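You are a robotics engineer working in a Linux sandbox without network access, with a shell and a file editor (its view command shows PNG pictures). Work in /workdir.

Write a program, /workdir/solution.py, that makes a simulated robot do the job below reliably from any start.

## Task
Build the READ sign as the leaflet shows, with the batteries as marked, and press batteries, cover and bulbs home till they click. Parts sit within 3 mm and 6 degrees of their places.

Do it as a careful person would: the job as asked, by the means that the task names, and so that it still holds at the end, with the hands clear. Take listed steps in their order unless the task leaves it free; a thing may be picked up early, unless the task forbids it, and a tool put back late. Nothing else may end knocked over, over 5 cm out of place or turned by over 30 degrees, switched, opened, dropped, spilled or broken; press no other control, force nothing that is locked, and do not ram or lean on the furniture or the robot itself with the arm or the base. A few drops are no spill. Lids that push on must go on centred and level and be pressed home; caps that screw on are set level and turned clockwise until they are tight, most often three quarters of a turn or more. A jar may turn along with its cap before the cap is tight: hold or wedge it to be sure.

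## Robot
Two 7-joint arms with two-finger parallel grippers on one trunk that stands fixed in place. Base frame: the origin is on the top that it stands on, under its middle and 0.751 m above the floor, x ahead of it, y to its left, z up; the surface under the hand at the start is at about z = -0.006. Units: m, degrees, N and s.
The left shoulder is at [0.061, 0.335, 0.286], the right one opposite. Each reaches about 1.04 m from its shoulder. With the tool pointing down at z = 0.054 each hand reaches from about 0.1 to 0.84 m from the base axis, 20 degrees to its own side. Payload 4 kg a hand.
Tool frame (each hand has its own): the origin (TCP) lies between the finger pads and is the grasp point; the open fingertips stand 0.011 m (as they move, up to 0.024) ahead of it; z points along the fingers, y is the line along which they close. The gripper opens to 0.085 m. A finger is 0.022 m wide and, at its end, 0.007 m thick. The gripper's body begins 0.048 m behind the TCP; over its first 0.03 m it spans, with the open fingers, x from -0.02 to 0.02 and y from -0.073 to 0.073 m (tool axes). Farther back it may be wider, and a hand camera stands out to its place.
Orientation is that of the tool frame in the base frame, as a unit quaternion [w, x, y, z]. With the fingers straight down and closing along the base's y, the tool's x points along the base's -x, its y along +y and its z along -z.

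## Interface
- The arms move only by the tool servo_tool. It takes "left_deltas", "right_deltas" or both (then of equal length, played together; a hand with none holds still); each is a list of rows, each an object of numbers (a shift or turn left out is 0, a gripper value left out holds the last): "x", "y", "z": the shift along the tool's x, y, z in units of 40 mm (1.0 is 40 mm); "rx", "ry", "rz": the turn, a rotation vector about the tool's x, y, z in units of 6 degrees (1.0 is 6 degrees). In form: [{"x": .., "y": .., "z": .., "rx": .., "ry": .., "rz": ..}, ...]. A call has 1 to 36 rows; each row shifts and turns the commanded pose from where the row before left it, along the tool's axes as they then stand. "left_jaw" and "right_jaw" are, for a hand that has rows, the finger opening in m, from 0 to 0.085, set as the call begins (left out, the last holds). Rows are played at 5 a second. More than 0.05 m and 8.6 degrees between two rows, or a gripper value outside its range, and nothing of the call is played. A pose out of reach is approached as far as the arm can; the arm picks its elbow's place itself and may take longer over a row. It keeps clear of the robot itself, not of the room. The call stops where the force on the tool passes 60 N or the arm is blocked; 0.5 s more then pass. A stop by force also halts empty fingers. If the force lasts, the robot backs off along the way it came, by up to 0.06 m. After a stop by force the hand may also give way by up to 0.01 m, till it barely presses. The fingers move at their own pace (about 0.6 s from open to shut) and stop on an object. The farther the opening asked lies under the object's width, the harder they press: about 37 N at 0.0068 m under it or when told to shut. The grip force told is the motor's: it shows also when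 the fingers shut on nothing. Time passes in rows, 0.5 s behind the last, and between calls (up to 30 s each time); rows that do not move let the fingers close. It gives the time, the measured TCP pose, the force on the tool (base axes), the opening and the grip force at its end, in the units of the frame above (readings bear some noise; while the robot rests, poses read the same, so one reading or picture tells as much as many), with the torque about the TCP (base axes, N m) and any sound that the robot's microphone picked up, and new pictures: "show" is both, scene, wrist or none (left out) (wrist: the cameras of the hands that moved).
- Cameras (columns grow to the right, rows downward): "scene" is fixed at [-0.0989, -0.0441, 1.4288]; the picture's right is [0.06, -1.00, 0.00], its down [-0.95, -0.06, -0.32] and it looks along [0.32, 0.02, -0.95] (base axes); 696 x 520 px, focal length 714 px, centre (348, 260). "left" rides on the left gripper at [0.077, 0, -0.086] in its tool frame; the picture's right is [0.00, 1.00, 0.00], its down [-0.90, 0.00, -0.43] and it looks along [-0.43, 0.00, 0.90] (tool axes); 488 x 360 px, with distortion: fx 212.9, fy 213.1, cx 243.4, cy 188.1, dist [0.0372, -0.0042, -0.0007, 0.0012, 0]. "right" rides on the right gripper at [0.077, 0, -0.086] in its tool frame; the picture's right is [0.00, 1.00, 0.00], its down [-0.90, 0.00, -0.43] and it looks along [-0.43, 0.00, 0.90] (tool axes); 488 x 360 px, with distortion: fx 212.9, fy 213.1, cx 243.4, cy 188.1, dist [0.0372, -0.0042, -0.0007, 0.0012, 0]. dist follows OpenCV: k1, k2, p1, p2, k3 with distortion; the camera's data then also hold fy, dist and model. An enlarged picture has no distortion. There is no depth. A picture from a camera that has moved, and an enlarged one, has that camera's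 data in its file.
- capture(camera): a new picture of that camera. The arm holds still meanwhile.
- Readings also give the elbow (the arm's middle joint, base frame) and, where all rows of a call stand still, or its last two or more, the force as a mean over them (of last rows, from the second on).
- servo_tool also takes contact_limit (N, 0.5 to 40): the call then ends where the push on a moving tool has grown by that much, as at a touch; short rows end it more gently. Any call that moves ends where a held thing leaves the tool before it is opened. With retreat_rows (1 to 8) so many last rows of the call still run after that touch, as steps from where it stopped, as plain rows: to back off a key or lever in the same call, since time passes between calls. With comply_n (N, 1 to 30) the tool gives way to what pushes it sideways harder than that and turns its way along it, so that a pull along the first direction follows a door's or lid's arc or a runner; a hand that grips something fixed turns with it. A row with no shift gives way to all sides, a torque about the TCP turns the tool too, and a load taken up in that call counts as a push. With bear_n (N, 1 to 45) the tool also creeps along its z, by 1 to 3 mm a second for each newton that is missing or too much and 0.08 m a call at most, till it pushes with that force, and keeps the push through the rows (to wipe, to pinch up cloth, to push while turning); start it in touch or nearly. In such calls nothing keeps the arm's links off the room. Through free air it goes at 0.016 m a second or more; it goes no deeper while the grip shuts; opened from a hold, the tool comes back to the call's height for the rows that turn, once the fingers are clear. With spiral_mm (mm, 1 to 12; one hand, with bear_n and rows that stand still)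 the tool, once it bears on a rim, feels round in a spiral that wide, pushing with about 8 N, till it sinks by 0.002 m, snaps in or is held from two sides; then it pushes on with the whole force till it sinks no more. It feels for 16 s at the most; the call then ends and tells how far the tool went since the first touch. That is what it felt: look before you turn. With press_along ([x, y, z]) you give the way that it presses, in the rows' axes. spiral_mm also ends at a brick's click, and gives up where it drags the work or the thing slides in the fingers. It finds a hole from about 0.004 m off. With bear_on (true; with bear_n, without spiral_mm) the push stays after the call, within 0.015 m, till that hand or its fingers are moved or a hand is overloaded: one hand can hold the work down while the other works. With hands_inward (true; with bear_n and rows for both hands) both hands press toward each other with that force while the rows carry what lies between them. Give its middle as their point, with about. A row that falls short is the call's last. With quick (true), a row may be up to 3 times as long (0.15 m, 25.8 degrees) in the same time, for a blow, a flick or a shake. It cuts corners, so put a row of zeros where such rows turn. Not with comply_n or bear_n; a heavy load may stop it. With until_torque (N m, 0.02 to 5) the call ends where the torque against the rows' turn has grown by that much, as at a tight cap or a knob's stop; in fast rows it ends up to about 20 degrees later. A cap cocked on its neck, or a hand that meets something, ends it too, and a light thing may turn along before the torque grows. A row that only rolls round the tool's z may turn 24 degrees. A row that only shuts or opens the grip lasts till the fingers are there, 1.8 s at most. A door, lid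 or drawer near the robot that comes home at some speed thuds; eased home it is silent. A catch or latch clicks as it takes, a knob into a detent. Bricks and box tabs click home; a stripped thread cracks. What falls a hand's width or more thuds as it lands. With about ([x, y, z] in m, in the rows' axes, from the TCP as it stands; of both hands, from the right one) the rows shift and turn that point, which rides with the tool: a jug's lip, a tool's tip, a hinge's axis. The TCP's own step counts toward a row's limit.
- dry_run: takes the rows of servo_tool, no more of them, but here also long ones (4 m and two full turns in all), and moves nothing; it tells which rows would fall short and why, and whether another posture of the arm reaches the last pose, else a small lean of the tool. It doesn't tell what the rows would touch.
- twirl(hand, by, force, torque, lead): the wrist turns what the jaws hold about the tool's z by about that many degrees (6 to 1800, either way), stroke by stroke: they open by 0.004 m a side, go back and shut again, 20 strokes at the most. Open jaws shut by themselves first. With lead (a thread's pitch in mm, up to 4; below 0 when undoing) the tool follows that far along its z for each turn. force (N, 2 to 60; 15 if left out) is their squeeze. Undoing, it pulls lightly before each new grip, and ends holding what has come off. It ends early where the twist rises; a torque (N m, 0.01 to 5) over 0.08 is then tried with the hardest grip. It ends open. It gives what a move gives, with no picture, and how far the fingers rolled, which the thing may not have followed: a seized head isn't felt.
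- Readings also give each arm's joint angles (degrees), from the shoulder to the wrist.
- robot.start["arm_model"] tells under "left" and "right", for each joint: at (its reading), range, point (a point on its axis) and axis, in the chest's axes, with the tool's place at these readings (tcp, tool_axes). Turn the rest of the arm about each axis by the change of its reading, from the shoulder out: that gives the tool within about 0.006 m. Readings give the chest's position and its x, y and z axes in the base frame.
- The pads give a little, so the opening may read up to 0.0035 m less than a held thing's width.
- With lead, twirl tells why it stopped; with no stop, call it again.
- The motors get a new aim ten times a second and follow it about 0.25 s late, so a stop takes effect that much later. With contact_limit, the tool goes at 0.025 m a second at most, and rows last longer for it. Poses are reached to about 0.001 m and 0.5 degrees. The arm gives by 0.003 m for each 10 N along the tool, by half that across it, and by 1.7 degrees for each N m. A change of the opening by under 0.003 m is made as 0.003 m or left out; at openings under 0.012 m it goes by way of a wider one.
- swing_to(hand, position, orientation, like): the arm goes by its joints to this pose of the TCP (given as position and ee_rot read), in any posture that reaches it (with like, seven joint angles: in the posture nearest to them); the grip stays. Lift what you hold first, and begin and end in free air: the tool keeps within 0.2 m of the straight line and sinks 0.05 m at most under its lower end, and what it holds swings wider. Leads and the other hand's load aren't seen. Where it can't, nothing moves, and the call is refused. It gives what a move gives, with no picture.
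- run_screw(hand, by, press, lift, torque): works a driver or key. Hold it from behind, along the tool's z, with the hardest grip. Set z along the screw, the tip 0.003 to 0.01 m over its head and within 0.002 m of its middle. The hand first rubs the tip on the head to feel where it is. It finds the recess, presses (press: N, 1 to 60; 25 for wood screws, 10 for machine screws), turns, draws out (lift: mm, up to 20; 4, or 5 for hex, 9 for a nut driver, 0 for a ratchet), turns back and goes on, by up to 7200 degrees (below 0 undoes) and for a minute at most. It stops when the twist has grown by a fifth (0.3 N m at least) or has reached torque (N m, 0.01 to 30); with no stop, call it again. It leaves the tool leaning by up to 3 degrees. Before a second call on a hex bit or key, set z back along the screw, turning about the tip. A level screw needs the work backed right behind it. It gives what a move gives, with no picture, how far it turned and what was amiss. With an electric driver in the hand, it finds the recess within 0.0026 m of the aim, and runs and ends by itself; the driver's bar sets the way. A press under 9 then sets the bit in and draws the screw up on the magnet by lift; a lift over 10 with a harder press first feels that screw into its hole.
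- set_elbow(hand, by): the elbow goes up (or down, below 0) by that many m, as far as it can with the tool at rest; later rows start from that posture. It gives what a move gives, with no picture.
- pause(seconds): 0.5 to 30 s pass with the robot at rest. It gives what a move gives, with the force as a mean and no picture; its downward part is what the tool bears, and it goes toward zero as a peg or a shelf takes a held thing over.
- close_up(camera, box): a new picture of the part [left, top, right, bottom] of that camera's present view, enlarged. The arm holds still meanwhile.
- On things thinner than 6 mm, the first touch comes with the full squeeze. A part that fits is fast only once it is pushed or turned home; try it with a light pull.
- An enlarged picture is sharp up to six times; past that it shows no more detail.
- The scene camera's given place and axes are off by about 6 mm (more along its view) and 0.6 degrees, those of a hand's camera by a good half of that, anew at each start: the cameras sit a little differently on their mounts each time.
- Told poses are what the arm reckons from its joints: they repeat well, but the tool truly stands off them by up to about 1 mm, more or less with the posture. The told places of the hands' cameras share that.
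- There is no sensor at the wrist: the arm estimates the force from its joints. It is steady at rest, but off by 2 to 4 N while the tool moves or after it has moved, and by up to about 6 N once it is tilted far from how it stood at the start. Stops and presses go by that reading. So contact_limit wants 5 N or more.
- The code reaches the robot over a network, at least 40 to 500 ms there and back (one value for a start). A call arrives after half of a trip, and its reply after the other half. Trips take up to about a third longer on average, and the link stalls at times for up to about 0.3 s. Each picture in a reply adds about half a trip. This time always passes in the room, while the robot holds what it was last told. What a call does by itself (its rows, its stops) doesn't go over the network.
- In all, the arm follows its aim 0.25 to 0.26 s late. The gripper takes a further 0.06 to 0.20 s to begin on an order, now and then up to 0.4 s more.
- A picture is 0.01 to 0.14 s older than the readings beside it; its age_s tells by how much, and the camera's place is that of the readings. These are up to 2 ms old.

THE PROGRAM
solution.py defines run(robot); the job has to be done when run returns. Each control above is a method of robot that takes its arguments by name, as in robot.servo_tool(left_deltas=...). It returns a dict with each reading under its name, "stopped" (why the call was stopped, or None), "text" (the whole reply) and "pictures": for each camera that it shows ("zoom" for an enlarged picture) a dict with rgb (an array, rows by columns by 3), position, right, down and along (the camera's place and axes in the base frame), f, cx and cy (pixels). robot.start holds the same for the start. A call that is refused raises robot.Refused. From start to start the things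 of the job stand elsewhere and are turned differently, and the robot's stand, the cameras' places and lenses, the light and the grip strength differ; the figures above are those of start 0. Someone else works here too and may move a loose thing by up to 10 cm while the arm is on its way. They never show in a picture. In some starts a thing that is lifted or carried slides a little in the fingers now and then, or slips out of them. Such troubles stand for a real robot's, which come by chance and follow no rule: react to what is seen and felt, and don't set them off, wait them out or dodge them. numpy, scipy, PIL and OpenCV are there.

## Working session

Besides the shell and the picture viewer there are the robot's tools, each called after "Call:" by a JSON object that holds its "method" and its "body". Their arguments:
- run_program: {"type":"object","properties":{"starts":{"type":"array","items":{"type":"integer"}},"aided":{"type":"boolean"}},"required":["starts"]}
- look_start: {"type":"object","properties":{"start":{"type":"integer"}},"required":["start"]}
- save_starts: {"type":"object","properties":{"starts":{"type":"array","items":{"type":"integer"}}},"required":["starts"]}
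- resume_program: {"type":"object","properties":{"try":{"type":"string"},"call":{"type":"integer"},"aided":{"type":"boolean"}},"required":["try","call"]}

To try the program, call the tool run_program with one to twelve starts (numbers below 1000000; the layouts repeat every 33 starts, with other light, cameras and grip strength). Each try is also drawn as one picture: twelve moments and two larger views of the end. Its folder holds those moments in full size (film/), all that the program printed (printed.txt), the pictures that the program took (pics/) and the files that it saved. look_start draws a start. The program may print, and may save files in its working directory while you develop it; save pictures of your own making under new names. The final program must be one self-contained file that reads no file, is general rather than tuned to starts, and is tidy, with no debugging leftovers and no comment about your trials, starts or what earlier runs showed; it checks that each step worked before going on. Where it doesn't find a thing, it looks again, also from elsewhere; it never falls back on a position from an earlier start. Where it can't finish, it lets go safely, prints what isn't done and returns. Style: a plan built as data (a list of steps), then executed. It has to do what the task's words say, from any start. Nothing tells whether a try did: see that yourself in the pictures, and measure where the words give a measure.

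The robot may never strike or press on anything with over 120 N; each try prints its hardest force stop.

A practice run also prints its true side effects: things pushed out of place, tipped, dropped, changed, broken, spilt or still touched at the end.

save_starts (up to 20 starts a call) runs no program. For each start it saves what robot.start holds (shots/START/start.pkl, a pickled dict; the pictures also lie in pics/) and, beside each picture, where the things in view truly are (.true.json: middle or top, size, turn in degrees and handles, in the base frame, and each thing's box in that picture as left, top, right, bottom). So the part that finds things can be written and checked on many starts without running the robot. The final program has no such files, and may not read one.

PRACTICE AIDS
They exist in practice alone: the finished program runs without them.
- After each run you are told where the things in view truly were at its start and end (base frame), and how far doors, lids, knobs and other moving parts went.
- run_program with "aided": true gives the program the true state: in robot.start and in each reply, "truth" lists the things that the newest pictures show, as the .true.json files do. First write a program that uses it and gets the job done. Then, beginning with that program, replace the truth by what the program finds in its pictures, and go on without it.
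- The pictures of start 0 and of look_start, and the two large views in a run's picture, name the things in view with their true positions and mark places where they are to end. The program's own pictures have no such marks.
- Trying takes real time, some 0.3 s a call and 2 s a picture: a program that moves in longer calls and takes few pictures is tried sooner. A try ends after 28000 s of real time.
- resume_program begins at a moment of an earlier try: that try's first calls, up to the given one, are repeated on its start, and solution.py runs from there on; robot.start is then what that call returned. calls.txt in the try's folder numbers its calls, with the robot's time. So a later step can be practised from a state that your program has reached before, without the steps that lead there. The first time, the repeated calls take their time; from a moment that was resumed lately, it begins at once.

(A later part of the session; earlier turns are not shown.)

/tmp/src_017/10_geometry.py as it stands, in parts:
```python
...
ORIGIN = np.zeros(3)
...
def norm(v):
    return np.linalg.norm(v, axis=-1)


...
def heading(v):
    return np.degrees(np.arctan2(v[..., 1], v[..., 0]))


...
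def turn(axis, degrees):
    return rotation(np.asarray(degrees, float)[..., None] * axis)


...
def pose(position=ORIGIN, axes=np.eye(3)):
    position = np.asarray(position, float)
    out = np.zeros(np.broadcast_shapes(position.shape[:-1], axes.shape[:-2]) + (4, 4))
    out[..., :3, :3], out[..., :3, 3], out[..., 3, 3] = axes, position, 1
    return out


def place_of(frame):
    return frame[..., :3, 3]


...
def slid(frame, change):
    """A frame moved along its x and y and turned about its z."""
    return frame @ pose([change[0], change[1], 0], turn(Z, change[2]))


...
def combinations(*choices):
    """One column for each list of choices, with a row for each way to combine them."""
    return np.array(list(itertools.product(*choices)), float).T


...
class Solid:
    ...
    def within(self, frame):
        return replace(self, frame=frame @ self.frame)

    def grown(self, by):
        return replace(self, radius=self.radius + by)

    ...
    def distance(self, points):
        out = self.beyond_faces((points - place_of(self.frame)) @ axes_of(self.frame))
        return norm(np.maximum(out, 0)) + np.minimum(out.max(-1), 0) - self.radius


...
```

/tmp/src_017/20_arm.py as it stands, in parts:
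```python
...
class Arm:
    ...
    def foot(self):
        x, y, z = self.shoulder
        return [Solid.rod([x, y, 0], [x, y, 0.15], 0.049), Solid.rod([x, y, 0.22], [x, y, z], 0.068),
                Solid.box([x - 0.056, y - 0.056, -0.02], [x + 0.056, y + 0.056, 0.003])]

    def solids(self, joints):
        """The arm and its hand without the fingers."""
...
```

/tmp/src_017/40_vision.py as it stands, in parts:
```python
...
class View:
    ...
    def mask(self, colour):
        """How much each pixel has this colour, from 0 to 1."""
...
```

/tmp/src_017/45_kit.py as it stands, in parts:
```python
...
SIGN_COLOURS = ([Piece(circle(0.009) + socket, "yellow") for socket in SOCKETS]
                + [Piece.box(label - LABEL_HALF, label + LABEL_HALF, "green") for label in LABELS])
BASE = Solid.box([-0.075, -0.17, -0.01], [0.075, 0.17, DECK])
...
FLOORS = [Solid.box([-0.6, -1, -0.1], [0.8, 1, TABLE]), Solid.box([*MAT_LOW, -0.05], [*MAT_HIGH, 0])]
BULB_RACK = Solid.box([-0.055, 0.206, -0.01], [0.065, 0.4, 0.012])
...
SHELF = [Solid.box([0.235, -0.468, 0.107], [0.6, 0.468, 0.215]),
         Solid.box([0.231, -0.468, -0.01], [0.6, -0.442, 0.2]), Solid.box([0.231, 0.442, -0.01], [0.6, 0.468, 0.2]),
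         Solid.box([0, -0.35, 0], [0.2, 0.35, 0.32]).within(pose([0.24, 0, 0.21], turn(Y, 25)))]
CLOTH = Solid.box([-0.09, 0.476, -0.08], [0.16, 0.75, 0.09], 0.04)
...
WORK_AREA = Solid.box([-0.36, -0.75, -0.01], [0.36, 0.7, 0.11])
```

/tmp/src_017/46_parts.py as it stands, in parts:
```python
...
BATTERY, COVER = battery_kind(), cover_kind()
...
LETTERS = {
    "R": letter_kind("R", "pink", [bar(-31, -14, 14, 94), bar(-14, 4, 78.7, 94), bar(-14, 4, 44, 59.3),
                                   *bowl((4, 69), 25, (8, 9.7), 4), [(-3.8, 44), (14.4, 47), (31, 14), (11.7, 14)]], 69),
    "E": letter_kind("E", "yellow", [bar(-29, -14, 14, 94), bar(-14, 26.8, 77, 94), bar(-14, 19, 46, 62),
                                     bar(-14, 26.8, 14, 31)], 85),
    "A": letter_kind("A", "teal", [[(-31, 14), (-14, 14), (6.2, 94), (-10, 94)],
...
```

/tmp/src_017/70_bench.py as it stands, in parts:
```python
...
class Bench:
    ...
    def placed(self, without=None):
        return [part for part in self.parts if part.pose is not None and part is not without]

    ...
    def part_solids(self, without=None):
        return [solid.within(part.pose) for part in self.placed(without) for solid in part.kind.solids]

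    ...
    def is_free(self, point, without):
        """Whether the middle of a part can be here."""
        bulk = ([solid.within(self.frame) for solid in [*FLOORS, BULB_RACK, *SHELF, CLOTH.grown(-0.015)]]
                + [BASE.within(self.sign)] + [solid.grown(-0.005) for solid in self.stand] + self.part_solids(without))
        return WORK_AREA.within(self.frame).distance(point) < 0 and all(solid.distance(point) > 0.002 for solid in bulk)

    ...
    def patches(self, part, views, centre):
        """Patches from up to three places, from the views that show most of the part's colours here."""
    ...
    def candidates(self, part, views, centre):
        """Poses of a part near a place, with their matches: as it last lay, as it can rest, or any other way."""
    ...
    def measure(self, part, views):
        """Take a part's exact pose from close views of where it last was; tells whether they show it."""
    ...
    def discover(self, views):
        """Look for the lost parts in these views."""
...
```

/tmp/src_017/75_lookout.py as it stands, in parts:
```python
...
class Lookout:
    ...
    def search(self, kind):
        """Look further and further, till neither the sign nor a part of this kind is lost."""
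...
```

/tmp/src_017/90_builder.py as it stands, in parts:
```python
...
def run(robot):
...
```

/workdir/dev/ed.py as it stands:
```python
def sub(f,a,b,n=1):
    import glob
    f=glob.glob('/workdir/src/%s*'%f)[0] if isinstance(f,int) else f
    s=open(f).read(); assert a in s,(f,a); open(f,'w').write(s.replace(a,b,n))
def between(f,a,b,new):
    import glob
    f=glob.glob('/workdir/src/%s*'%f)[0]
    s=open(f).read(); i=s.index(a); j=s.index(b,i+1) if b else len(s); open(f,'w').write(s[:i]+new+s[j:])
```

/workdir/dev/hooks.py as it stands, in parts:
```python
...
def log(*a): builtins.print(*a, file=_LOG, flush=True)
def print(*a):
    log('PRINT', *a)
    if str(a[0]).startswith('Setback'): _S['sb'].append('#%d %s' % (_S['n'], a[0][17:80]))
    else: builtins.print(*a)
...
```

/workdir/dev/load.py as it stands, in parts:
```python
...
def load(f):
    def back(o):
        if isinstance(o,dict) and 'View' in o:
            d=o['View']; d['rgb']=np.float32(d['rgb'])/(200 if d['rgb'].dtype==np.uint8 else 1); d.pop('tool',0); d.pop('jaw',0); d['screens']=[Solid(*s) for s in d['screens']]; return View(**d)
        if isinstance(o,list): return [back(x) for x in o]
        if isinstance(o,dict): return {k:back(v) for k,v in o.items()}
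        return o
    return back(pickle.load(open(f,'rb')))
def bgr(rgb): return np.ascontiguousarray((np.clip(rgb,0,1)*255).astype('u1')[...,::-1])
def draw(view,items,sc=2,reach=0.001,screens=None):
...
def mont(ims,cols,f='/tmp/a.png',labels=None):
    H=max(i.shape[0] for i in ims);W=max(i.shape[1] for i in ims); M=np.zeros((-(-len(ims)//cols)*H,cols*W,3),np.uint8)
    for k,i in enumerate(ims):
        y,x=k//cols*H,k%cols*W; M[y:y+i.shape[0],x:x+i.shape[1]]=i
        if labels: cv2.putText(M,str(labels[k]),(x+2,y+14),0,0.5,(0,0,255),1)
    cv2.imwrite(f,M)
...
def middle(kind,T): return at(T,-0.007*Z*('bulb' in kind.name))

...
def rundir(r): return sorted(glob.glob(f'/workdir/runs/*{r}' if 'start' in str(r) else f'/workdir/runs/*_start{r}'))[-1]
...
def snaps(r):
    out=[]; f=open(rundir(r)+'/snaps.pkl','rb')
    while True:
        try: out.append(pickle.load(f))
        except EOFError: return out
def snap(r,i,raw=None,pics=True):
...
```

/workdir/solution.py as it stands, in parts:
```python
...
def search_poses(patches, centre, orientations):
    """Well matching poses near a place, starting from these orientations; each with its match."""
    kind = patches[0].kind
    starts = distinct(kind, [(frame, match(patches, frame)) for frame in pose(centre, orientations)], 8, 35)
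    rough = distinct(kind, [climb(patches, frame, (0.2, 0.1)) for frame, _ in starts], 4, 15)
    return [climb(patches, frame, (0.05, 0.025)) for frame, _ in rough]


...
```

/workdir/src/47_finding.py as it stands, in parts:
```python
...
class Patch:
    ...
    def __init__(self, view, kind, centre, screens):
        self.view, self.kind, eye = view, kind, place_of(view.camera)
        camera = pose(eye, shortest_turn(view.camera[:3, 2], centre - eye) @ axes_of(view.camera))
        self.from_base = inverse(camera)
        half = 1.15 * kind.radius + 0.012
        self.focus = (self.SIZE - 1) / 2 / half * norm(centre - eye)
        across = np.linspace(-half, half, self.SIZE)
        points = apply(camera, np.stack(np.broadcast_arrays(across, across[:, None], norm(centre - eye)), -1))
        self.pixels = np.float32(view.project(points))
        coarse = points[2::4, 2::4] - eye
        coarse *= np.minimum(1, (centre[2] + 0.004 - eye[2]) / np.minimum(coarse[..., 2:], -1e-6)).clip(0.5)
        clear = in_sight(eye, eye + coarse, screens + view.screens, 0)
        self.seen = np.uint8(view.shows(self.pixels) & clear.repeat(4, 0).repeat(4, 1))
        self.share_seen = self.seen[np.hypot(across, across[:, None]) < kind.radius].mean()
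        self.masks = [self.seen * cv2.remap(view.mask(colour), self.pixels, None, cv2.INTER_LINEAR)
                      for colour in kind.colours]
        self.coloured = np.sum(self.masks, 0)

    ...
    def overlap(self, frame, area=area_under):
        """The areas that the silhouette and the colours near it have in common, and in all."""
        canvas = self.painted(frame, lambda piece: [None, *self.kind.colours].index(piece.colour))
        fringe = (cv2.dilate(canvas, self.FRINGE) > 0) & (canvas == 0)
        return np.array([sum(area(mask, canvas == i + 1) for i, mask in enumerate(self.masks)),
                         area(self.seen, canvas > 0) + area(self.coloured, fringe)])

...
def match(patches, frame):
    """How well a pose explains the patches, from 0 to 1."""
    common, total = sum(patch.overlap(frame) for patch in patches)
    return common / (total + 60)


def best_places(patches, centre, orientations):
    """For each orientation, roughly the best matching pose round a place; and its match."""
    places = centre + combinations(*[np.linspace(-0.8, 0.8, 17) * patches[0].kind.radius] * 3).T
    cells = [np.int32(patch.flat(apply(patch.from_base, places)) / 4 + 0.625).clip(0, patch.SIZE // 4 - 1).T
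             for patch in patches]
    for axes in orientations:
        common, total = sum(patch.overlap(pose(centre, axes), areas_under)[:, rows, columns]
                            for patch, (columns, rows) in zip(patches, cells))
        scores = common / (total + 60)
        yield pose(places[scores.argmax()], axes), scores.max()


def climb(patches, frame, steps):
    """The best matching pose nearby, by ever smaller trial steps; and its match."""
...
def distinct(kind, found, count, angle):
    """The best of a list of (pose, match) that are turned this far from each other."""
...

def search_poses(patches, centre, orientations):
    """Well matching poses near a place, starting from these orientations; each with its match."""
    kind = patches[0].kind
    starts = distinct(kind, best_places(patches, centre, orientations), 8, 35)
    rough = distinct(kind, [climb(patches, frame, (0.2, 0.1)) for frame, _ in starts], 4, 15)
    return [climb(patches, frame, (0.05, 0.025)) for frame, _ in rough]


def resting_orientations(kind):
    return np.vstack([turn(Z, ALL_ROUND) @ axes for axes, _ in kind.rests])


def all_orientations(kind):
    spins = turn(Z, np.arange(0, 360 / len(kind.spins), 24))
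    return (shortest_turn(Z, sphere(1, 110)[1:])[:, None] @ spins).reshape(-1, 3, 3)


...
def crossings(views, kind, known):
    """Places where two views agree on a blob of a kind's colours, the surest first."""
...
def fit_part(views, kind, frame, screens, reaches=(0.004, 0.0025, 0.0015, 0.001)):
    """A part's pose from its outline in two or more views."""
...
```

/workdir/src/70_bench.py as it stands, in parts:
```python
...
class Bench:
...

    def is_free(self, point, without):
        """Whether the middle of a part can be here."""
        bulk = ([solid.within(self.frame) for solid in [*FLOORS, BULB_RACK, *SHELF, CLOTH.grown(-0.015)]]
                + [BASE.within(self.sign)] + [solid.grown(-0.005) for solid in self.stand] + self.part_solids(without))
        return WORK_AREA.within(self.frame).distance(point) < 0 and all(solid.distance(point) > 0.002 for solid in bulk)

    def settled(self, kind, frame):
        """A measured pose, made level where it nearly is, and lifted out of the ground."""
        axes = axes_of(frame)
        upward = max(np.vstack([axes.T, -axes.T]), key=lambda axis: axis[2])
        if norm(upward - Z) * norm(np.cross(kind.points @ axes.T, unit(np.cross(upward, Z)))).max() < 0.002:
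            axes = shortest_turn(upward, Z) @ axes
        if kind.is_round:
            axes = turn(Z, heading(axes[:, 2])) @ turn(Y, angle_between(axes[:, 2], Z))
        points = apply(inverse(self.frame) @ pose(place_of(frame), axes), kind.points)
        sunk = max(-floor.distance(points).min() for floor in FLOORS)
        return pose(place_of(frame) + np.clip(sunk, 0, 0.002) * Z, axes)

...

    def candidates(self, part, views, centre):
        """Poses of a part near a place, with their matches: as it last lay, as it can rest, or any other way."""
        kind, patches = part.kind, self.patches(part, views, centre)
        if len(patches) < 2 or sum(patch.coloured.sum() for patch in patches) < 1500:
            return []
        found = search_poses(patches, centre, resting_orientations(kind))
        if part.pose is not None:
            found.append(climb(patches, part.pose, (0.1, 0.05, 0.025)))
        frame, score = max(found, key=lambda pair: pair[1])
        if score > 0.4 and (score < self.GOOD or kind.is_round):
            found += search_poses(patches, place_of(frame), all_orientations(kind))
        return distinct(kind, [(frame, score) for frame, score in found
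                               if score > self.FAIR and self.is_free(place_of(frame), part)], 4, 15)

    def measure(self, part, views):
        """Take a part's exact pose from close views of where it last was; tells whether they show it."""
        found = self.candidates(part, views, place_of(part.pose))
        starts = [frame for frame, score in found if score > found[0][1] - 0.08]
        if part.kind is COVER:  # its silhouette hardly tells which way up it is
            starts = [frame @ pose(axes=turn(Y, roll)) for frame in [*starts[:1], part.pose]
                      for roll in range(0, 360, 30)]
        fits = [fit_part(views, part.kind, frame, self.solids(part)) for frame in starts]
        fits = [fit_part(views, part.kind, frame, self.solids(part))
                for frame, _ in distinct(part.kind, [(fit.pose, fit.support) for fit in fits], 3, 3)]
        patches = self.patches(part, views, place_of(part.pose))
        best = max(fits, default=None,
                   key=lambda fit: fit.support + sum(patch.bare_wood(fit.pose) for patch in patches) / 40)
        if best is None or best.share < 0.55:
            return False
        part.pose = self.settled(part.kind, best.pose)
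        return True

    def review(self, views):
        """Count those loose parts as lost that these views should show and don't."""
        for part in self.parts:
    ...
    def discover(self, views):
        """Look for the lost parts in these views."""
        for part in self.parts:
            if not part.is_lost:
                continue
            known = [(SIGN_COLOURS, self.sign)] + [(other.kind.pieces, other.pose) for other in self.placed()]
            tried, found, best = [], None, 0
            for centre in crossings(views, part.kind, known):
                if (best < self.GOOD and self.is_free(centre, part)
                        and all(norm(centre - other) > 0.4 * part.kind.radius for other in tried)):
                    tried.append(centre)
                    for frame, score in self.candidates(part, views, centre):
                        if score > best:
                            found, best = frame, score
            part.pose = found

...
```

```bash
cd /workdir && cat > /tmp/e.py <<'E'
exec(open('dev/ed.py').read())
sub(47,'''def best_places(patches, centre, orientations):
    """For each orientation, roughly the best matching pose round a place; and its match."""
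    places = centre + combinations(*[np.linspace(-0.8, 0.8, 17) * patches[0].kind.radius] * 3).T
''','''def best_places(patches, places, orientations):
    """For each orientation, the pose at the place where it matches best; and roughly its match."""
''')
sub(47,'''patch.overlap(pose(centre, axes), areas_under)''','''patch.overlap(pose(patch.centre, axes), areas_under)''')
sub(47,'''self.view, self.kind, eye = view, kind, place_of(view.camera)''','''self.view, self.kind, self.centre, eye = view, kind, centre, place_of(view.camera)''')
sub(47,'''def search_poses(patches, centre, orientations):
    """Well matching poses near a place, starting from these orientations; each with its match."""''','''def search_poses(patches, places, orientations):
    """Well matching poses, starting from these places and orientations; each with its match."""''')
sub(47,'''best_places(patches, centre, orientations), 8''','''best_places(patches, places, orientations), 8''')
between(70,'''    def is_free''','''    def settled''','''    def is_free(self, points, without):
        """Whether the middle of a part can be at a point."""
        bulk = ([solid.within(self.frame) for solid in [*FLOORS, BULB_RACK, *SHELF, CLOTH.grown(-0.015)]]
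                + [BASE.within(self.sign)] + [solid.grown(-0.005) for solid in self.stand] + self.part_solids(without))
        return ((WORK_AREA.within(self.frame).distance(points) < 0)
                & np.all([solid.distance(points) > 0.002 for solid in bulk], 0))

''')
sub(70,'''        if len(patches) < 2 or sum(patch.coloured.sum() for patch in patches) < 1500:
            return []
        found = search_poses(patches, centre, resting_orientations(kind))''','''        places = centre + kind.radius * combinations(*[np.linspace(-0.8, 0.8, 17)] * 3).T
        places = places[self.is_free(places, part)]
        if len(patches) < 2 or not len(places) or sum(patch.coloured.sum() for patch in patches) < 1500:
            return []
        found = search_poses(patches, places, resting_orientations(kind))''')
sub(70,'''search_poses(patches, place_of(frame), all_orientations(kind))''','''search_poses(patches, places, all_orientations(kind))''')
sub(70,'''        frame, score = max(found, key=lambda pair: pair[1])
        if score''','''        score = max(score for _, score in found)
        if score''')
sub(70,'''            for centre in crossings(views, part.kind, known):
                if''','''            for crossing in crossings(views, part.kind, known):
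                above = crossing + np.linspace(ORIGIN, 0.5 * part.kind.radius * Z, 4)
                centre = above[self.is_free(above, part).argmax()]
                if''')
E
python3 /tmp/e.py; OMP_NUM_THREADS=1 python3 dev/syn.py 80 0 & OMP_NUM_THREADS=1 python3 dev/syn.py 80 1 > /tmp/o1; wait; cat /tmp/o1
```

```text
80 80 2.669501170516014
80 80 2.2879190027713774
```

```bash
cd /workdir && cat > dev/reg.py <<'E'
exec(open('dev/load.py').read())
NAME={'letter R':'pink letter','letter E':'yellow letter','letter A':'teal letter','letter D':'purple letter'}
def truth(T,views,kind):
    n=NAME.get(kind.name,kind.name); out=[]
    for v in views:
        for t in T.get(v.number,[]):
            if all(w in t['name'] for w in n.split()) and 'centre' in t and (n!='battery' or 'cover' not in t['name']): out.append(t)
    return out
def err(T,views,part):
    ts=truth(T,views,part.kind)
    if not ts: return -1
    return min(norm(middle(part.kind,part.pose)-t['centre']) for t in ts)*1e3
if __name__=='__main__':
  for r in sys.argv[2:]:
    T=pickle.load(open(rundir(r)+'/truths.pkl','rb')) or {}; S=snaps(r); L=open(rundir(r)+'/log.txt').read(); t0=time.time(); n=0
    for nm,i in re.findall(r'(%s) S(\d+)'%sys.argv[1],L):
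        i=int(i); name,b,a=snap(r,i,S[i]); n+=1
        old=re.search(r' S%d .*'%i,L).group(0)
        if name=='discover':
            lost=[p for p in b.parts if p.is_lost]; t=time.time(); b.discover(*a)
            print(r,'S%d'%i,'discover',len(a[0]),[(p.kind.name,None if p.pose is None else int(err(T,a[0],p))) for p in lost if p.pose is None or len(lost)<5 or err(T,a[0],p)>4],'was found',old.count('<'),'of',len(lost),'%.0fs'%(time.time()-t),flush=True)
        else:
            ok=b.measure(*a); e=err(T,a[1],a[0])
            if not ok or e>2.5 or 'False' in old: print(r,old,'NOW',ok,'err %.1f'%e,flush=True)
    print(r,n,'%.0fs'%(time.time()-t0),flush=True)
E
export OMP_NUM_THREADS=1; python3 dev/reg.py 'discover|measure' 47 41 58 33 63 > /tmp/o0 2>&1 & python3 dev/reg.py 'discover|measure' 45 57 39 52 49 > /tmp/o1 2>&1; wait; cat /tmp/o0 /tmp/o1
```

```text
Still running in the background as job /tmp/bash_jobs.1000/65a37552a207 (pid 5239).
```

```bash
cd /workdir && cat /tmp/o0 /tmp/o1; for s in 41 58 49; do echo "== $s"; dev/lg $s | grep -v " swing " | grep -B7 -A1 "PRINT Setback" | cut -c1-190; done
```

```text
47 S1 discover 30 [('cover', 4), ('pink bulb', 9)] was found 15 of 15 130s
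47 S56 discover 3 [('letter D', 2), ('letter A', 1)] was found 1 of 2 29s
47 S58 discover 30 [('letter A', 1)] was found 0 of 1 27s
47 S60 discover 36 [('letter A', None)] was found 0 of 1 0s
47 S62 discover 30 [('letter A', 1)] was found 0 of 1 29s
47 S64 discover 36 [('letter A', None)] was found 0 of 1 0s
47 S77 discover 30 [('letter A', 2)] was found 1 of 1 18s
47  S79 <letter A [ 313.2 -311.     8.7] z[ 84 -33]> . -> False 2s NOW True err 0.6
47 S82 discover 3 [('letter A', 0)] was found 0 of 1 8s
47 S84 discover 30 [('letter A', 2)] was found 1 of 1 18s
47  S86 <letter A [ 315.2 -305.8   20.9] z[ 84 -29]> . -> False 2s NOW True err 0.8
47 S89 discover 3 [('letter A', 0)] was found 0 of 1 9s
47 S91 discover 30 [('letter A', 1)] was found 0 of 1 17s
47 S93 discover 36 [('letter A', None)] was found 0 of 1 0s
47 S95 discover 30 [('letter A', 2)] was found 1 of 1 26s
47  S97 <letter A [ 315.  -307.6   17. ] z[ 84 -29]> . -> False 2s NOW True err 0.7
47 S100 discover 3 [('letter A', 0)] was found 0 of 1 8s
47 S102 discover 30 [('letter A', 2)] was found 1 of 1 17s
47  S104 <letter A [ 315.5 -305.5   17.6] z[ 81 -23]> . -> False 2s NOW True err 0.5
47 S107 discover 3 [('letter A', 1)] was found 0 of 1 9s
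47 S109 discover 30 [('letter A', 2)] was found 1 of 1 19s
47  S111 <letter A [ 314.  -307.8   21.3] z[ 83 -31]> . -> False 2s NOW True err 0.7
47 S114 discover 3 [('letter A', 0)] was found 0 of 1 10s
47 S116 discover 30 [('letter A', 3)] was found 1 of 1 26s
47  S118 <letter A [ 315.  -305.3   20.5] z[ 84 -30]> . -> False 2s NOW True err 0.7
47 S121 discover 3 [('letter A', 1)] was found 0 of 1 8s
47 S123 discover 30 [('letter A', 0)] was found 1 of 1 17s
47  S125 <letter A [ 315.5 -307.1   19.3] z[ 80 -27]> . -> False 2s NOW True err 0.8
47 S128 discover 3 [('letter A', 1)] was found 0 of 1 9s
47 S130 discover 30 [('letter A', 3)] was found 1 of 1 17s
47  S132 <letter A [ 315.  -305.2   21.6] z[ 84 -31]> . -> False 2s NOW True err 0.7
47 S135 discover 3 [('letter A', 0)] was found 0 of 1 9s
45 S1 discover 30 [('yellow bulb', 6)] was found 15 of 15 133s
45  S23 <battery [ 401.3 -156.8    6.8] z[ 90 175]> . -> False 0s NOW False err 86.6
45 S26 discover 3 [('battery', 0)] was found 1 of 1 3s
45 35 240s
57 S1 discover 30 [('cover', 15), ('teal bulb', 8)] was found 15 of 15 134s
57  S25 <cover [ 369.8 -184.6   31.6] z[ 39 157]> . -> False 4s NOW False err 16.3
57 S28 discover 3 [('cover', 56)] was found 1 of 1 14s
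57  S30 <cover [ 370.2 -190.4   23.3] z[172  90]> . -> False 5s NOW True err 1.4
57 S33 discover 3 [('cover', 55)] was found 0 of 1 15s
57 S35 discover 30 [('cover', 10)] was found 1 of 1 71s
57  S37 <cover [ 372.  -185.4   27.3] z[143 -15]> . -> False 4s NOW False err 11.5
57 S40 discover 3 [('cover', 57)] was found 1 of 1 14s
57  S42 <cover [ 370.3 -191.9   23. ] z[ 19 175]> . -> False 5s NOW False err 12.0
57 S45 discover 3 [('cover', 12)] was found 1 of 1 4s
57  S47 <cover [ 369.4 -190.9   24.2] z[   7 -118]> . -> False 4s NOW False err 12.6
57 S50 discover 3 [('cover', 50)] was found 1 of 1 14s
== 41
 review S46 . -> None 0s
 #273 servo l t674 [ 245.9 -333.5 106.5] F[0.1, 0.6, 1.2] w30.5 
 #274 servo l t676 [ 245.5 -333.5 91.2] F[0.3, 0.7, 0.8] w30.5 
 #275 servo l t677 [ 246.3 -334.4 92. ] F[0.1, -0.1, 2.0] w17.9 {'left_jaw': 0.0} 
 #276 servo l t678 [ 245.6 -334.5 106.2] F[-0.4, 0.7, 0.0] w17.9 
 #277 servo l t682 [ 246.5 -325.6 155.4] F[-1.0, -0.5, 0.5] w0.0 STOP stopped in row 10 (left hand): the held thing left the tool
 #278 servo l t683 [ 246.5 -325.5 155.1] F[-1.0, -0.4, 0.5] w0.0 
PRINT Setback with the letter R: the letter R slipped out of the fingers
work_on seat3
--
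 #356 servo r t892 [253.4 129.2 89.7] F[2.1, -0.7, 1.2] w67.5 {'right_jaw': 0.067} 
 #357 servo r t894 [218.7 129.8 115.7] F[3.4, -0.8, 0.3] w67.5 
work_on seat3
 inspect <letter R [269.3 128.2 63.4] z[ 90 179]>
 track_sign S75 . -> True 0s sign [ 0.3 -0.2 0. ] -0.01
 measure S76 <letter R [269.2 128.1 62. ] z[ 89 179]> . -> True 1s
 review S77 . -> None <yellow bulb None> 0s
PRINT Setback with the letter R: the letter R or something near it has moved
work_on seat4
--
 review S110 . -> None 0s
 #503 servo r t1263 [ 246.4 -224.3 108.4] F[0.8, -0.6, -0.6] w30.0 
 #504 servo r t1265 [ 246.3 -224.5 93.2] F[1.3, 0.8, 0.8] w30.0 
 #505 servo r t1267 [ 246.3 -224.6 93.2] F[1.4, 0.8, 0.8] w17.9 {'right_jaw': 0.0} 
 #506 servo r t1268 [ 246. -224.6 108.6] F[0.7, -1.1, -2.9] w17.9 
 #507 servo r t1271 [ 246.1 -216.5 153.6] F[0.9, -1.7, -0.5] w0.0 STOP stopped in row 10 (right hand): the held thing left the tool
 #508 servo r t1272 [ 246. -216.5 153.5] F[0.8, -1.5, -0.4] w0.0 
PRINT Setback with the letter D: the letter D slipped out of the fingers
work_on seat6
--
 REFUSED swing_to right it found no way there; nothing moved
 track_sign S192 . -> True 0s sign [-0.5 0.4 0. ] 0.17
 measure S193 <purple bulb [215.2 -92. 43.5] z[ 9 57]> . -> True 1s
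 review S194 . -> None 0s
 press <purple bulb [215.2 -92. 43.5] z[ 9 57]> seat13
 press S195 <purple bulb [215.3 -91.9 41.7] z[0 0]> -> . 0s
 go failed S196
PRINT Setback with the purple bulb: no clear way for the left arm
 #910 servo l t2275 [ 163.1 -105. 69.4] F[0.4, 1.5, 0.7] w29.1 
== 58
 move S140 <teal bulb [127. 372.8 9.7] z[ 75 -141]> . . -> <right lean 21/15 w24+12 tip[ 4.8 -1.3 0. ] c10.1> 1s
 move S141 <teal bulb [135.3 193.3 9.8] z[75 57]> . . -> <left lean 59/15 w24+12 tip[-2.1 -0. -5.7] c7.7> 1s
 pick <right lean 21/15 w24+12 tip[ 4.8 -1.3 0. ] c17.8>
 #701 servo r t1567 [ 270.1 -559.6 299.7] F[0.6, -1.4, 0.0] w35.7 {'right_jaw': 0.036} 
 review S142 . -> None 0s
 #706 servo r t1579 [134.8 371.7 45.7] F[1.6, -1.2, 0.3] w35.7 {'right hand out of reach, approached as far as the arm can': "row 10 (row 10: the arm would meet the robot's body; short by 0.
 #707 servo r t1581 [135.3 371.6 30.4] F[-0.4, -0.9, -0.7] w35.7 
PRINT Setback with the teal bulb: the fingers met something on their way down
 #708 servo r t1582 [146.2 370.2 58.7] F[0.8, -0.2, -1.9] w35.7 
== 49
 review S81 . -> None 0s
 move S82 <pink bulb [137.3 210.3 15.8] z[73 72]> . . -> <left lean 60/16 w24+12 tip[-2.1 1.9 -5.4] c10.3> 1s
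 pick <left lean 60/16 w24+12 tip[-2.1 1.9 -5.4] c10.3>
 #435 servo l t1158 [159.8 241.5 145.2] F[-0.6, -1.6, 0.8] w36.0 {'left_jaw': 0.036} 
 review S83 . -> None 0s
 #440 servo l t1172 [144.4 225.4 44.6] F[-0.5, 0.9, 0.8] w36.0 
 #441 servo l t1174 [144.8 225.3 29.6] F[0.1, 1.2, 1.8] w36.0 
PRINT Setback with the pink bulb: the fingers met something on their way down
 #442 servo l t1177 [165.4 263.8 53.6] F[-1.4, 0.5, 0.4] w36.0 
```

```bash
cd /workdir && kill -- -$(cat /tmp/bash_jobs.1000/65a37552a207/pid); dev/lg 57 | grep -v " swing " | awk '/work_on seat2/,/work_on seat3/' | cut -c1-170 | head -120; cat > /tmp/t.py <<'E'
exec(open('dev/load.py').read())
ims=[]
T=pickle.load(open(rundir(57)+'/truths.pkl','rb'))
for i in (25,28,37):
    name,b,a=snap(57,i); views=a[-1]
    ims+=[bgr(v.rgb**.6) for v in views]
print([t for t in T[views[0].number] if 'cover' in t['name']])
mont(ims,3)
E
python3 /tmp/t.py
```

```text
work_on seat2
 inspect <cover [ 369.8 -184.6 31.6] z[ 39 157]>
 track_sign S24 . -> True 0s sign [-0.6 -0.2 0. ] -0.01
 measure S25 <cover [ 369.8 -184.6 31.6] z[ 39 157]> . -> False 4s
 review S26 . -> None 0s
PRINT Setback with the cover: the cover or something near it has moved
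work_on seat2
 review S27 . -> None 0s
 discover S28 . -> None <cover [ 370.2 -190.4 23.3] z[172 90]> 2s
 inspect <cover [ 370.2 -190.4 23.3] z[172 90]>
 track_sign S29 . -> True 0s sign [-0.3 -0.3 0. ] 0.00
 measure S30 <cover [ 370.2 -190.4 23.3] z[172 90]> . -> False 5s
 review S31 . -> None 0s
PRINT Setback with the cover: the cover or something near it has moved
work_on seat2
 review S32 . -> None 0s
 discover S33 . -> None 0s
 survey .
 review S34 . -> None 1s
 discover S35 . -> None <cover [ 372. -185.4 27.3] z[143 -15]> 9s
 inspect <cover [ 372. -185.4 27.3] z[143 -15]>
 track_sign S36 . -> True 0s sign [0.3 0.2 0. ] -0.03
 measure S37 <cover [ 372. -185.4 27.3] z[143 -15]> . -> False 4s
 review S38 . -> None 0s
PRINT Setback with the cover: the cover or something near it has moved
work_on seat2
 review S39 . -> None 0s
 discover S40 . -> None <cover [ 370.3 -191.9 23. ] z[ 19 175]> 1s
 inspect <cover [ 370.3 -191.9 23. ] z[ 19 175]>
 track_sign S41 . -> True 0s sign [-0.2 -0.1 0. ] 0.03
 measure S42 <cover [ 370.3 -191.9 23. ] z[ 19 175]> . -> False 5s
 review S43 . -> None 0s
PRINT Setback with the cover: the cover or something near it has moved
work_on seat2
 review S44 . -> None 0s
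 discover S45 . -> None <cover [ 369.4 -190.9 24.2] z[ 7 -118]> 1s
 inspect <cover [ 369.4 -190.9 24.2] z[ 7 -118]>
 track_sign S46 . -> True 0s sign [-0.1 -0.1 0. ] 0.01
 measure S47 <cover [ 369.4 -190.9 24.2] z[ 7 -118]> . -> False 4s
 review S48 . -> None 0s
PRINT Setback with the cover: the cover or something near it has moved
work_on seat2
 review S49 . -> None 0s
 discover S50 . -> None <cover [ 369.7 -191.8 22.9] z[ 25 176]> 1s
 inspect <cover [ 369.7 -191.8 22.9] z[ 25 176]>
 track_sign S51 . -> True 0s sign [0.1 0. 0. ] 0.00
 measure S52 <cover [ 376.6 -185.2 17.7] z[ 0 26]> . -> True 4s
 review S53 . -> None 0s
 move S54 <cover [ 376.6 -185.2 17.7] z[ 0 26]> . . -> <right lean 0/0 w29+4 tip[ 0. -45. -5.] c8.7> 0s
 pick <right lean 0/0 w29+4 tip[ 0. -45. -5.] c8.7>
 #332 servo r t770 [ 355.4 -135.2 146.6] F[1.2, 0.2, -0.1] w32.8 {'right_jaw': 0.033} 
 review S55 . -> None 0s
 #336 servo r t777 [ 379.7 -140.3 51.9] F[1.1, 0.7, 0.2] w32.8 
 #337 servo r t778 [ 379.9 -139.9 36.7] F[0.5, 1.4, 1.2] w32.8 
 #338 servo r t780 [ 379.8 -140. 36.9] F[0.4, 1.3, 1.2] w28.3 {'right_jaw': 0.0} 
 #339 servo r t781 [ 379.8 -140.5 52.3] F[0.6, 0.5, -0.6] w28.3 
 #340 servo r t784 [ 379.7 -140.4 101.6] F[0.8, 0.6, -0.1] w28.3 
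 insert <right lean 0/0 w29+4 tip[ 0. -45. -5.] c8.7>
 goal_for S56 <right lean 0/0 w29+4 tip[ 0. -45. -5.] c8.7> . . 0.0024 -> . 0s
 #343 servo r t795 [ 322.2 -155.3 84.3] F[1.9, 0.8, -0.5] w28.3 
 fit_held S57 cover <fit [39 63 73]/[ 58 91 109]> in tool [-1.3 -0.1 0. ] [-0.3 0. -0.1] sign 0.96 [ 0. -0.5] 0.00 1s
 goal_for S58 <right lean 0/0 w29+4 tip[ 0.3 -43.8 -4.9] c8.7> . . 0.0024 -> . 0s
 #355 servo r t820 [ 322.5 -154.5 84.3] F[2.1, 0.3, -0.9] w28.3 
 lower <right lean 0/0 w29+4 tip[ 0.3 -43.8 -4.9] c8.7>
 #356 servo r t824 [ 322.6 -154.5 66.3] F[2.1, 0.4, 0.4] w28.3 TOUCH
 #357 servo r t825 [ 322.6 -154.5 66.3] F[2.2, 0.5, 0.5] w28.3 
 lower -> 0.0015 0s
 #358 servo r t827 [ 322.5 -154.8 64.8] F[-0.2, 0.0, 15.1] w28.3 {'bear_n': 14} {'heard': 'snap'}
 let_go <right lean 0/0 w29+4 tip[ 0.3 -43.8 -4.9] c8.7>
 #359 servo r t828 [ 322.4 -154.8 64.8] F[1.4, -0.6, -0.4] w34.5 {'right_jaw': 0.034} 
 #360 servo r t830 [ 322.2 -154.8 95.2] F[0.5, 0.5, 0.1] w34.5 
work_on seat3
[{'name': 'battery cover', 'centre': [0.377, -0.184, 0.017], 'size': [0.129, 0.029, 0.02], 'yaw': 86.0, 'tilt': 0, 'foot_top_z': [0.007, 0.027]}]
```

View /tmp/a.png

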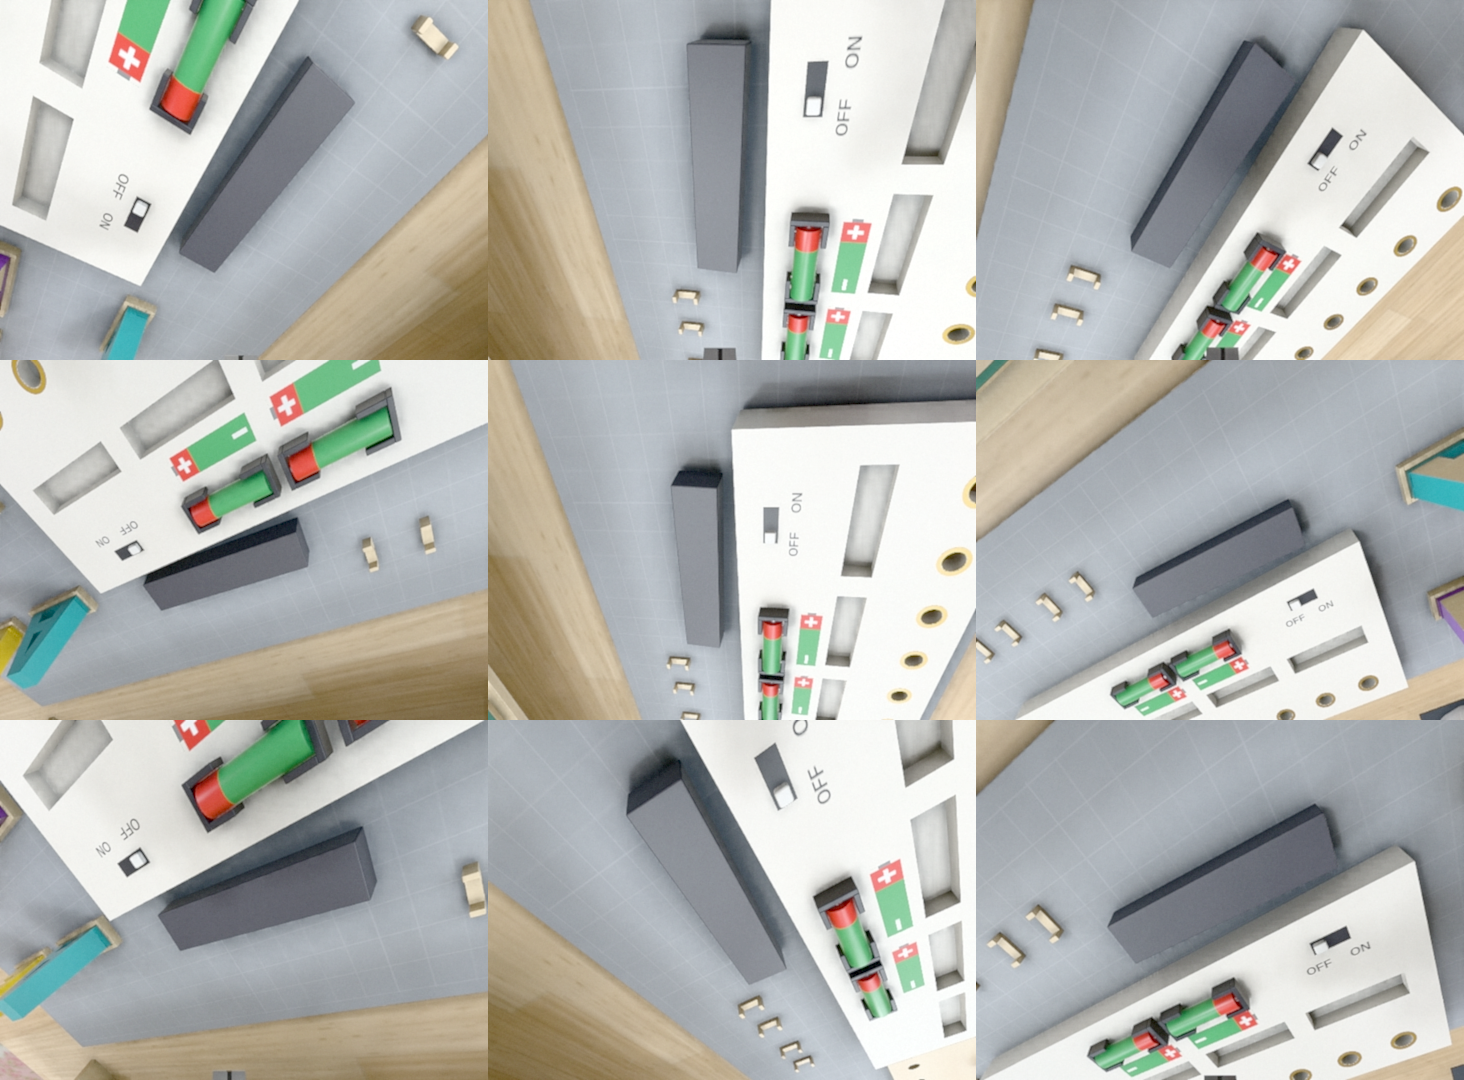

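```bash
cd /workdir && cat > /tmp/t.py <<'E'
exec(open('dev/load.py').read())
ims=[]
for i in (28,33):
    name,b,a=snap(57,i); views=a[-1]; part=[p for p in b.parts if p.is_lost][0]
    known = [(SIGN_COLOURS, b.sign)] + [(other.kind.pieces, other.pose) for other in b.placed()]
    for c in crossings(views,part.kind,known):
        t=time.time(); print(c*1e3,b.is_free(c,part),[(np.int32(place_of(f)*1e3),round(float(s),2)) for f,s in b.candidates(part,views,c)],time.time()-t)
    b.discover(views)
    ims+=[draw(v,[(COVER.pieces,part.pose)],1,0) for v in views]
ims+=[bgr(v.mask('dark')[...,None].repeat(3,2)) for v in views]
mont(ims,3)
import cProfile,pstats
name,b,a=snap(57,1)
cProfile.run('b.discover(*a)','/tmp/prof'); pstats.Stats('/tmp/prof').sort_stats('cumtime').print_stats(16)
E
OMP_NUM_THREADS=1 python3 /tmp/t.py | cut -c1-200
```

```text
[ 288.13 -287.09    9.68] False [(array([ 337, -219,   46], dtype=int32), 0.77), (array([ 334, -223,   45], dtype=int32), 0.75)] 4.648824691772461
[ 344.7  -272.78  102.99] True [(array([ 368, -193,   26], dtype=int32), 0.63), (array([ 366, -193,   27], dtype=int32), 0.63), (array([ 367, -192,   24], dtype=int32), 0.61), (array([ 370, -190,   11
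[ 364.96 -197.04   -6.25] False [(array([ 360, -240,   12], dtype=int32), 0.7), (array([ 355, -245,   15], dtype=int32), 0.69), (array([ 358, -245,   12], dtype=int32), 0.69)] 4.469860315322876
[ 373.57 -186.13   12.57] True [(array([ 369, -190,   22], dtype=int32), 0.65), (array([ 370, -190,   22], dtype=int32), 0.65), (array([ 370, -190,   23], dtype=int32), 0.65), (array([ 361, -175,   38
[ 288.12 -285.22    3.08] False [(array([ 341, -221,   43], dtype=int32), 0.75), (array([ 334, -221,   39], dtype=int32), 0.75)] 4.62114143371582
[ 378.98 -194.75  -21.88] False [(array([ 355, -179,   21], dtype=int32), 0.59), (array([ 354, -179,   22], dtype=int32), 0.59)] 4.540260314941406
[ 365.35 -198.2    -6.03] False [(array([ 357, -241,   10], dtype=int32), 0.72), (array([ 350, -236,   19], dtype=int32), 0.7), (array([ 357, -186,   14], dtype=int32), 0.63), (array([ 357, -186,   14
[ 345.74 -273.65   99.42] True [(array([ 369, -192,   28], dtype=int32), 0.66), (array([ 367, -194,   32], dtype=int32), 0.66), (array([ 369, -191,   18], dtype=int32), 0.65), (array([ 368, -191,   24
[ 372.03 -187.89    2.17] False [(array([ 373, -189,   10], dtype=int32), 0.67), (array([ 372, -190,   11], dtype=int32), 0.66), (array([ 369, -191,   17], dtype=int32), 0.66), (array([ 370, -192,   1
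Mon Jan  4 03:16:39 2027    /tmp/prof

         24963840 function calls (24738462 primitive calls) in 144.775 seconds

   Ordered by: cumulative time
   List reduced from 233 to 16 due to restriction <16>

   ncalls  tottime  percall  cumtime  percall filename:lineno(function)
        1    0.000    0.000  144.775  144.775 {built-in method builtins.exec}
        1    0.000    0.000  144.775  144.775 <string>:1(<module>)
        1    0.009    0.009  144.775  144.775 /workdir/src/70_bench.py:137(discover)
       42    0.006    0.000  141.982    3.381 /workdir/src/70_bench.py:93(candidates)
       70    0.002    0.000  138.570    1.980 /workdir/src/47_finding.py:105(search_poses)
300996/75618    0.525    0.000  136.564    0.002 {built-in method builtins.sum}
   225378    2.127    0.000  132.613    0.001 /workdir/src/47_finding.py:48(overlap)
      182    0.011    0.000  112.819    0.620 /workdir/src/47_finding.py:94(distinct)
     8918    0.022    0.000  111.602    0.013 {built-in method builtins.sorted}
    24180    0.188    0.000  111.574    0.005 /workdir/src/47_finding.py:67(best_places)
    96440    2.651    0.000  110.987    0.001 /workdir/src/47_finding.py:72(<genexpr>)
   217788    0.517    0.000   98.620    0.000 /workdir/src/47_finding.py:7(areas_under)
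   217788   92.053    0.000   92.053    0.000 {filter2D}
   459198    0.478    0.000   36.272    0.000 /workdir/src/47_finding.py:52(<genexpr>)
      836    0.097    0.000   25.794    0.031 /workdir/src/47_finding.py:78(climb)
    51016    0.077    0.000   24.960    0.000 /workdir/src/47_finding.py:61(match)
```

View /tmp/a.png

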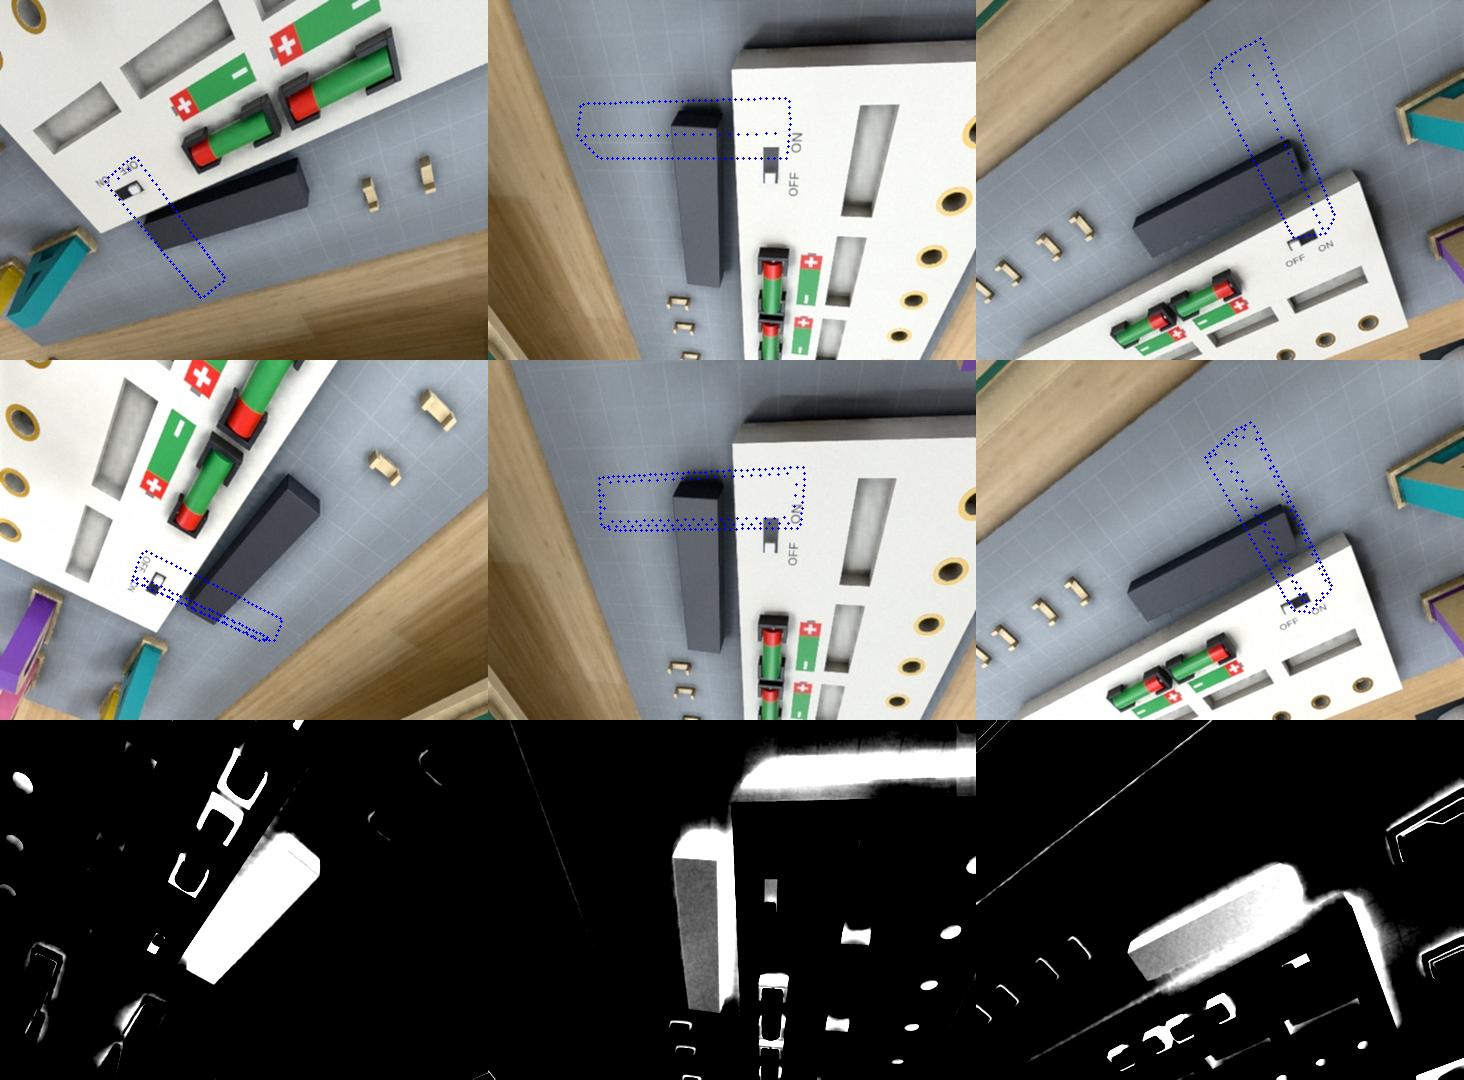

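```bash
cd /workdir && cat > /tmp/e.py <<'E'
exec(open('dev/ed.py').read())
sub(47,'''def search_poses(patches, places, orientations):
    """Well matching poses, starting from these places and orientations; each with its match."""''','''def search_poses(patches, centre, orientations):
    """Well matching poses near a place, starting from these orientations; each with its match."""''')
sub(47,'''best_places(patches, places, orientations), 8''','''[(frame, match(patches, frame)) for frame in pose(centre, orientations)], 8''')
sub(47,'''        scores = common / (total + 60)
''','''        scores = common / (total + 0.1 * total.max() + 60)
''')
between(70,'''    def candidates''','''    def measure''','''    def candidates(self, part, views, centre):
        """Poses of a part near a place, with their matches: as it last lay, as it can rest, or any other way."""
        kind, patches = part.kind, self.patches(part, views, centre)
        area = sum(patch.coloured.sum() for patch in patches)
        if len(patches) < 2 or area < 1500:
            return []
        found = search_poses(patches, centre, resting_orientations(kind))
        if part.pose is not None:
            found.append(climb(patches, part.pose, (0.1, 0.05, 0.025)))
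        frame, score = max(found, key=lambda pair: pair[1])
        if score > 0.4 and (score < self.GOOD or kind.is_round):
            found += search_poses(patches, place_of(frame), all_orientations(kind))
        if kind in LETTERS.values() and area > 4000 and max(score for _, score in found) < 0.75:
            found += self.poses_off_centre(part, views, patches)
        return distinct(kind, [(frame, score) for frame, score in found
                               if score > self.FAIR and self.is_free(place_of(frame), part)], 4, 15)

    def poses_off_centre(self, part, views, patches):
        """More poses with their matches, farther off: a letter on its face shows its colour mostly at the foot."""
        kind = part.kind
        places = patches[0].centre + kind.radius * combinations(*[np.linspace(-0.8, 0.8, 17)] * 3).T
        places = np.vstack([patches[0].centre, places[self.is_free(places, part)]])
        orientations = np.vstack([resting_orientations(kind), all_orientations(kind)])
        starts = distinct(kind, best_places(patches, places, orientations[orientations[:, 2, 2] < 0.2]), 8, 25)
        return [climb(self.patches(part, views, place_of(frame)) or patches, frame, (0.1, 0.05, 0.025))
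                for frame, _ in starts]

    def cover_starts(self, frames):
        """Poses to try for the cover: its silhouette hardly tells which way up it is, and shadows widen it."""
        level = pose(np.r_[place_of(frames[0])[:2], self.frame[2, 3] + 0.01], turn(Z, heading(frames[0][:3, 1]) - 90))
        return ([frame @ pose(axes=turn(Y, roll)) for frame in frames for roll in range(0, 360, 30)]
                + [slid(level, change) for change in combinations(*[[-0.007, 0, 0.007]] * 2, [0]).T])

''')
between(70,'''        if part.kind is COVER:''','''        fits = [fit_part(views, part.kind, frame, self.solids(part)) for frame in starts]''','''        if part.kind is COVER:
            starts = self.cover_starts([*starts[:1], part.pose])
''')
E
python3 /tmp/e.py; export OMP_NUM_THREADS=1;  python3 dev/syn.py 60 0 & python3 dev/reg.py 'discover|measure' 57 > /tmp/o1; wait; cat /tmp/o1
```

```text
60 60 3.5208311160405477
57 S1 discover 30 [('cover', 16), ('teal bulb', 8)] was found 15 of 15 39s
57  S25 <cover [ 369.8 -184.6   31.6] z[ 39 157]> . -> False 4s NOW True err 2.5
57 S28 discover 3 [('cover', 12)] was found 1 of 1 3s
57  S30 <cover [ 370.2 -190.4   23.3] z[172  90]> . -> False 5s NOW True err 1.2
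57 S33 discover 3 [('cover', 7)] was found 0 of 1 2s
57 S35 discover 30 [('cover', 9)] was found 1 of 1 12s
57  S37 <cover [ 372.  -185.4   27.3] z[143 -15]> . -> False 4s NOW True err 1.0
57 S40 discover 3 [('cover', 7)] was found 1 of 1 3s
57  S42 <cover [ 370.3 -191.9   23. ] z[ 19 175]> . -> False 5s NOW True err 1.2
57 S45 discover 3 [('cover', 12)] was found 1 of 1 1s
57  S47 <cover [ 369.4 -190.9   24.2] z[   7 -118]> . -> False 4s NOW True err 1.2
57 S50 discover 3 [('cover', 13)] was found 1 of 1 3s
57 36 131s
```

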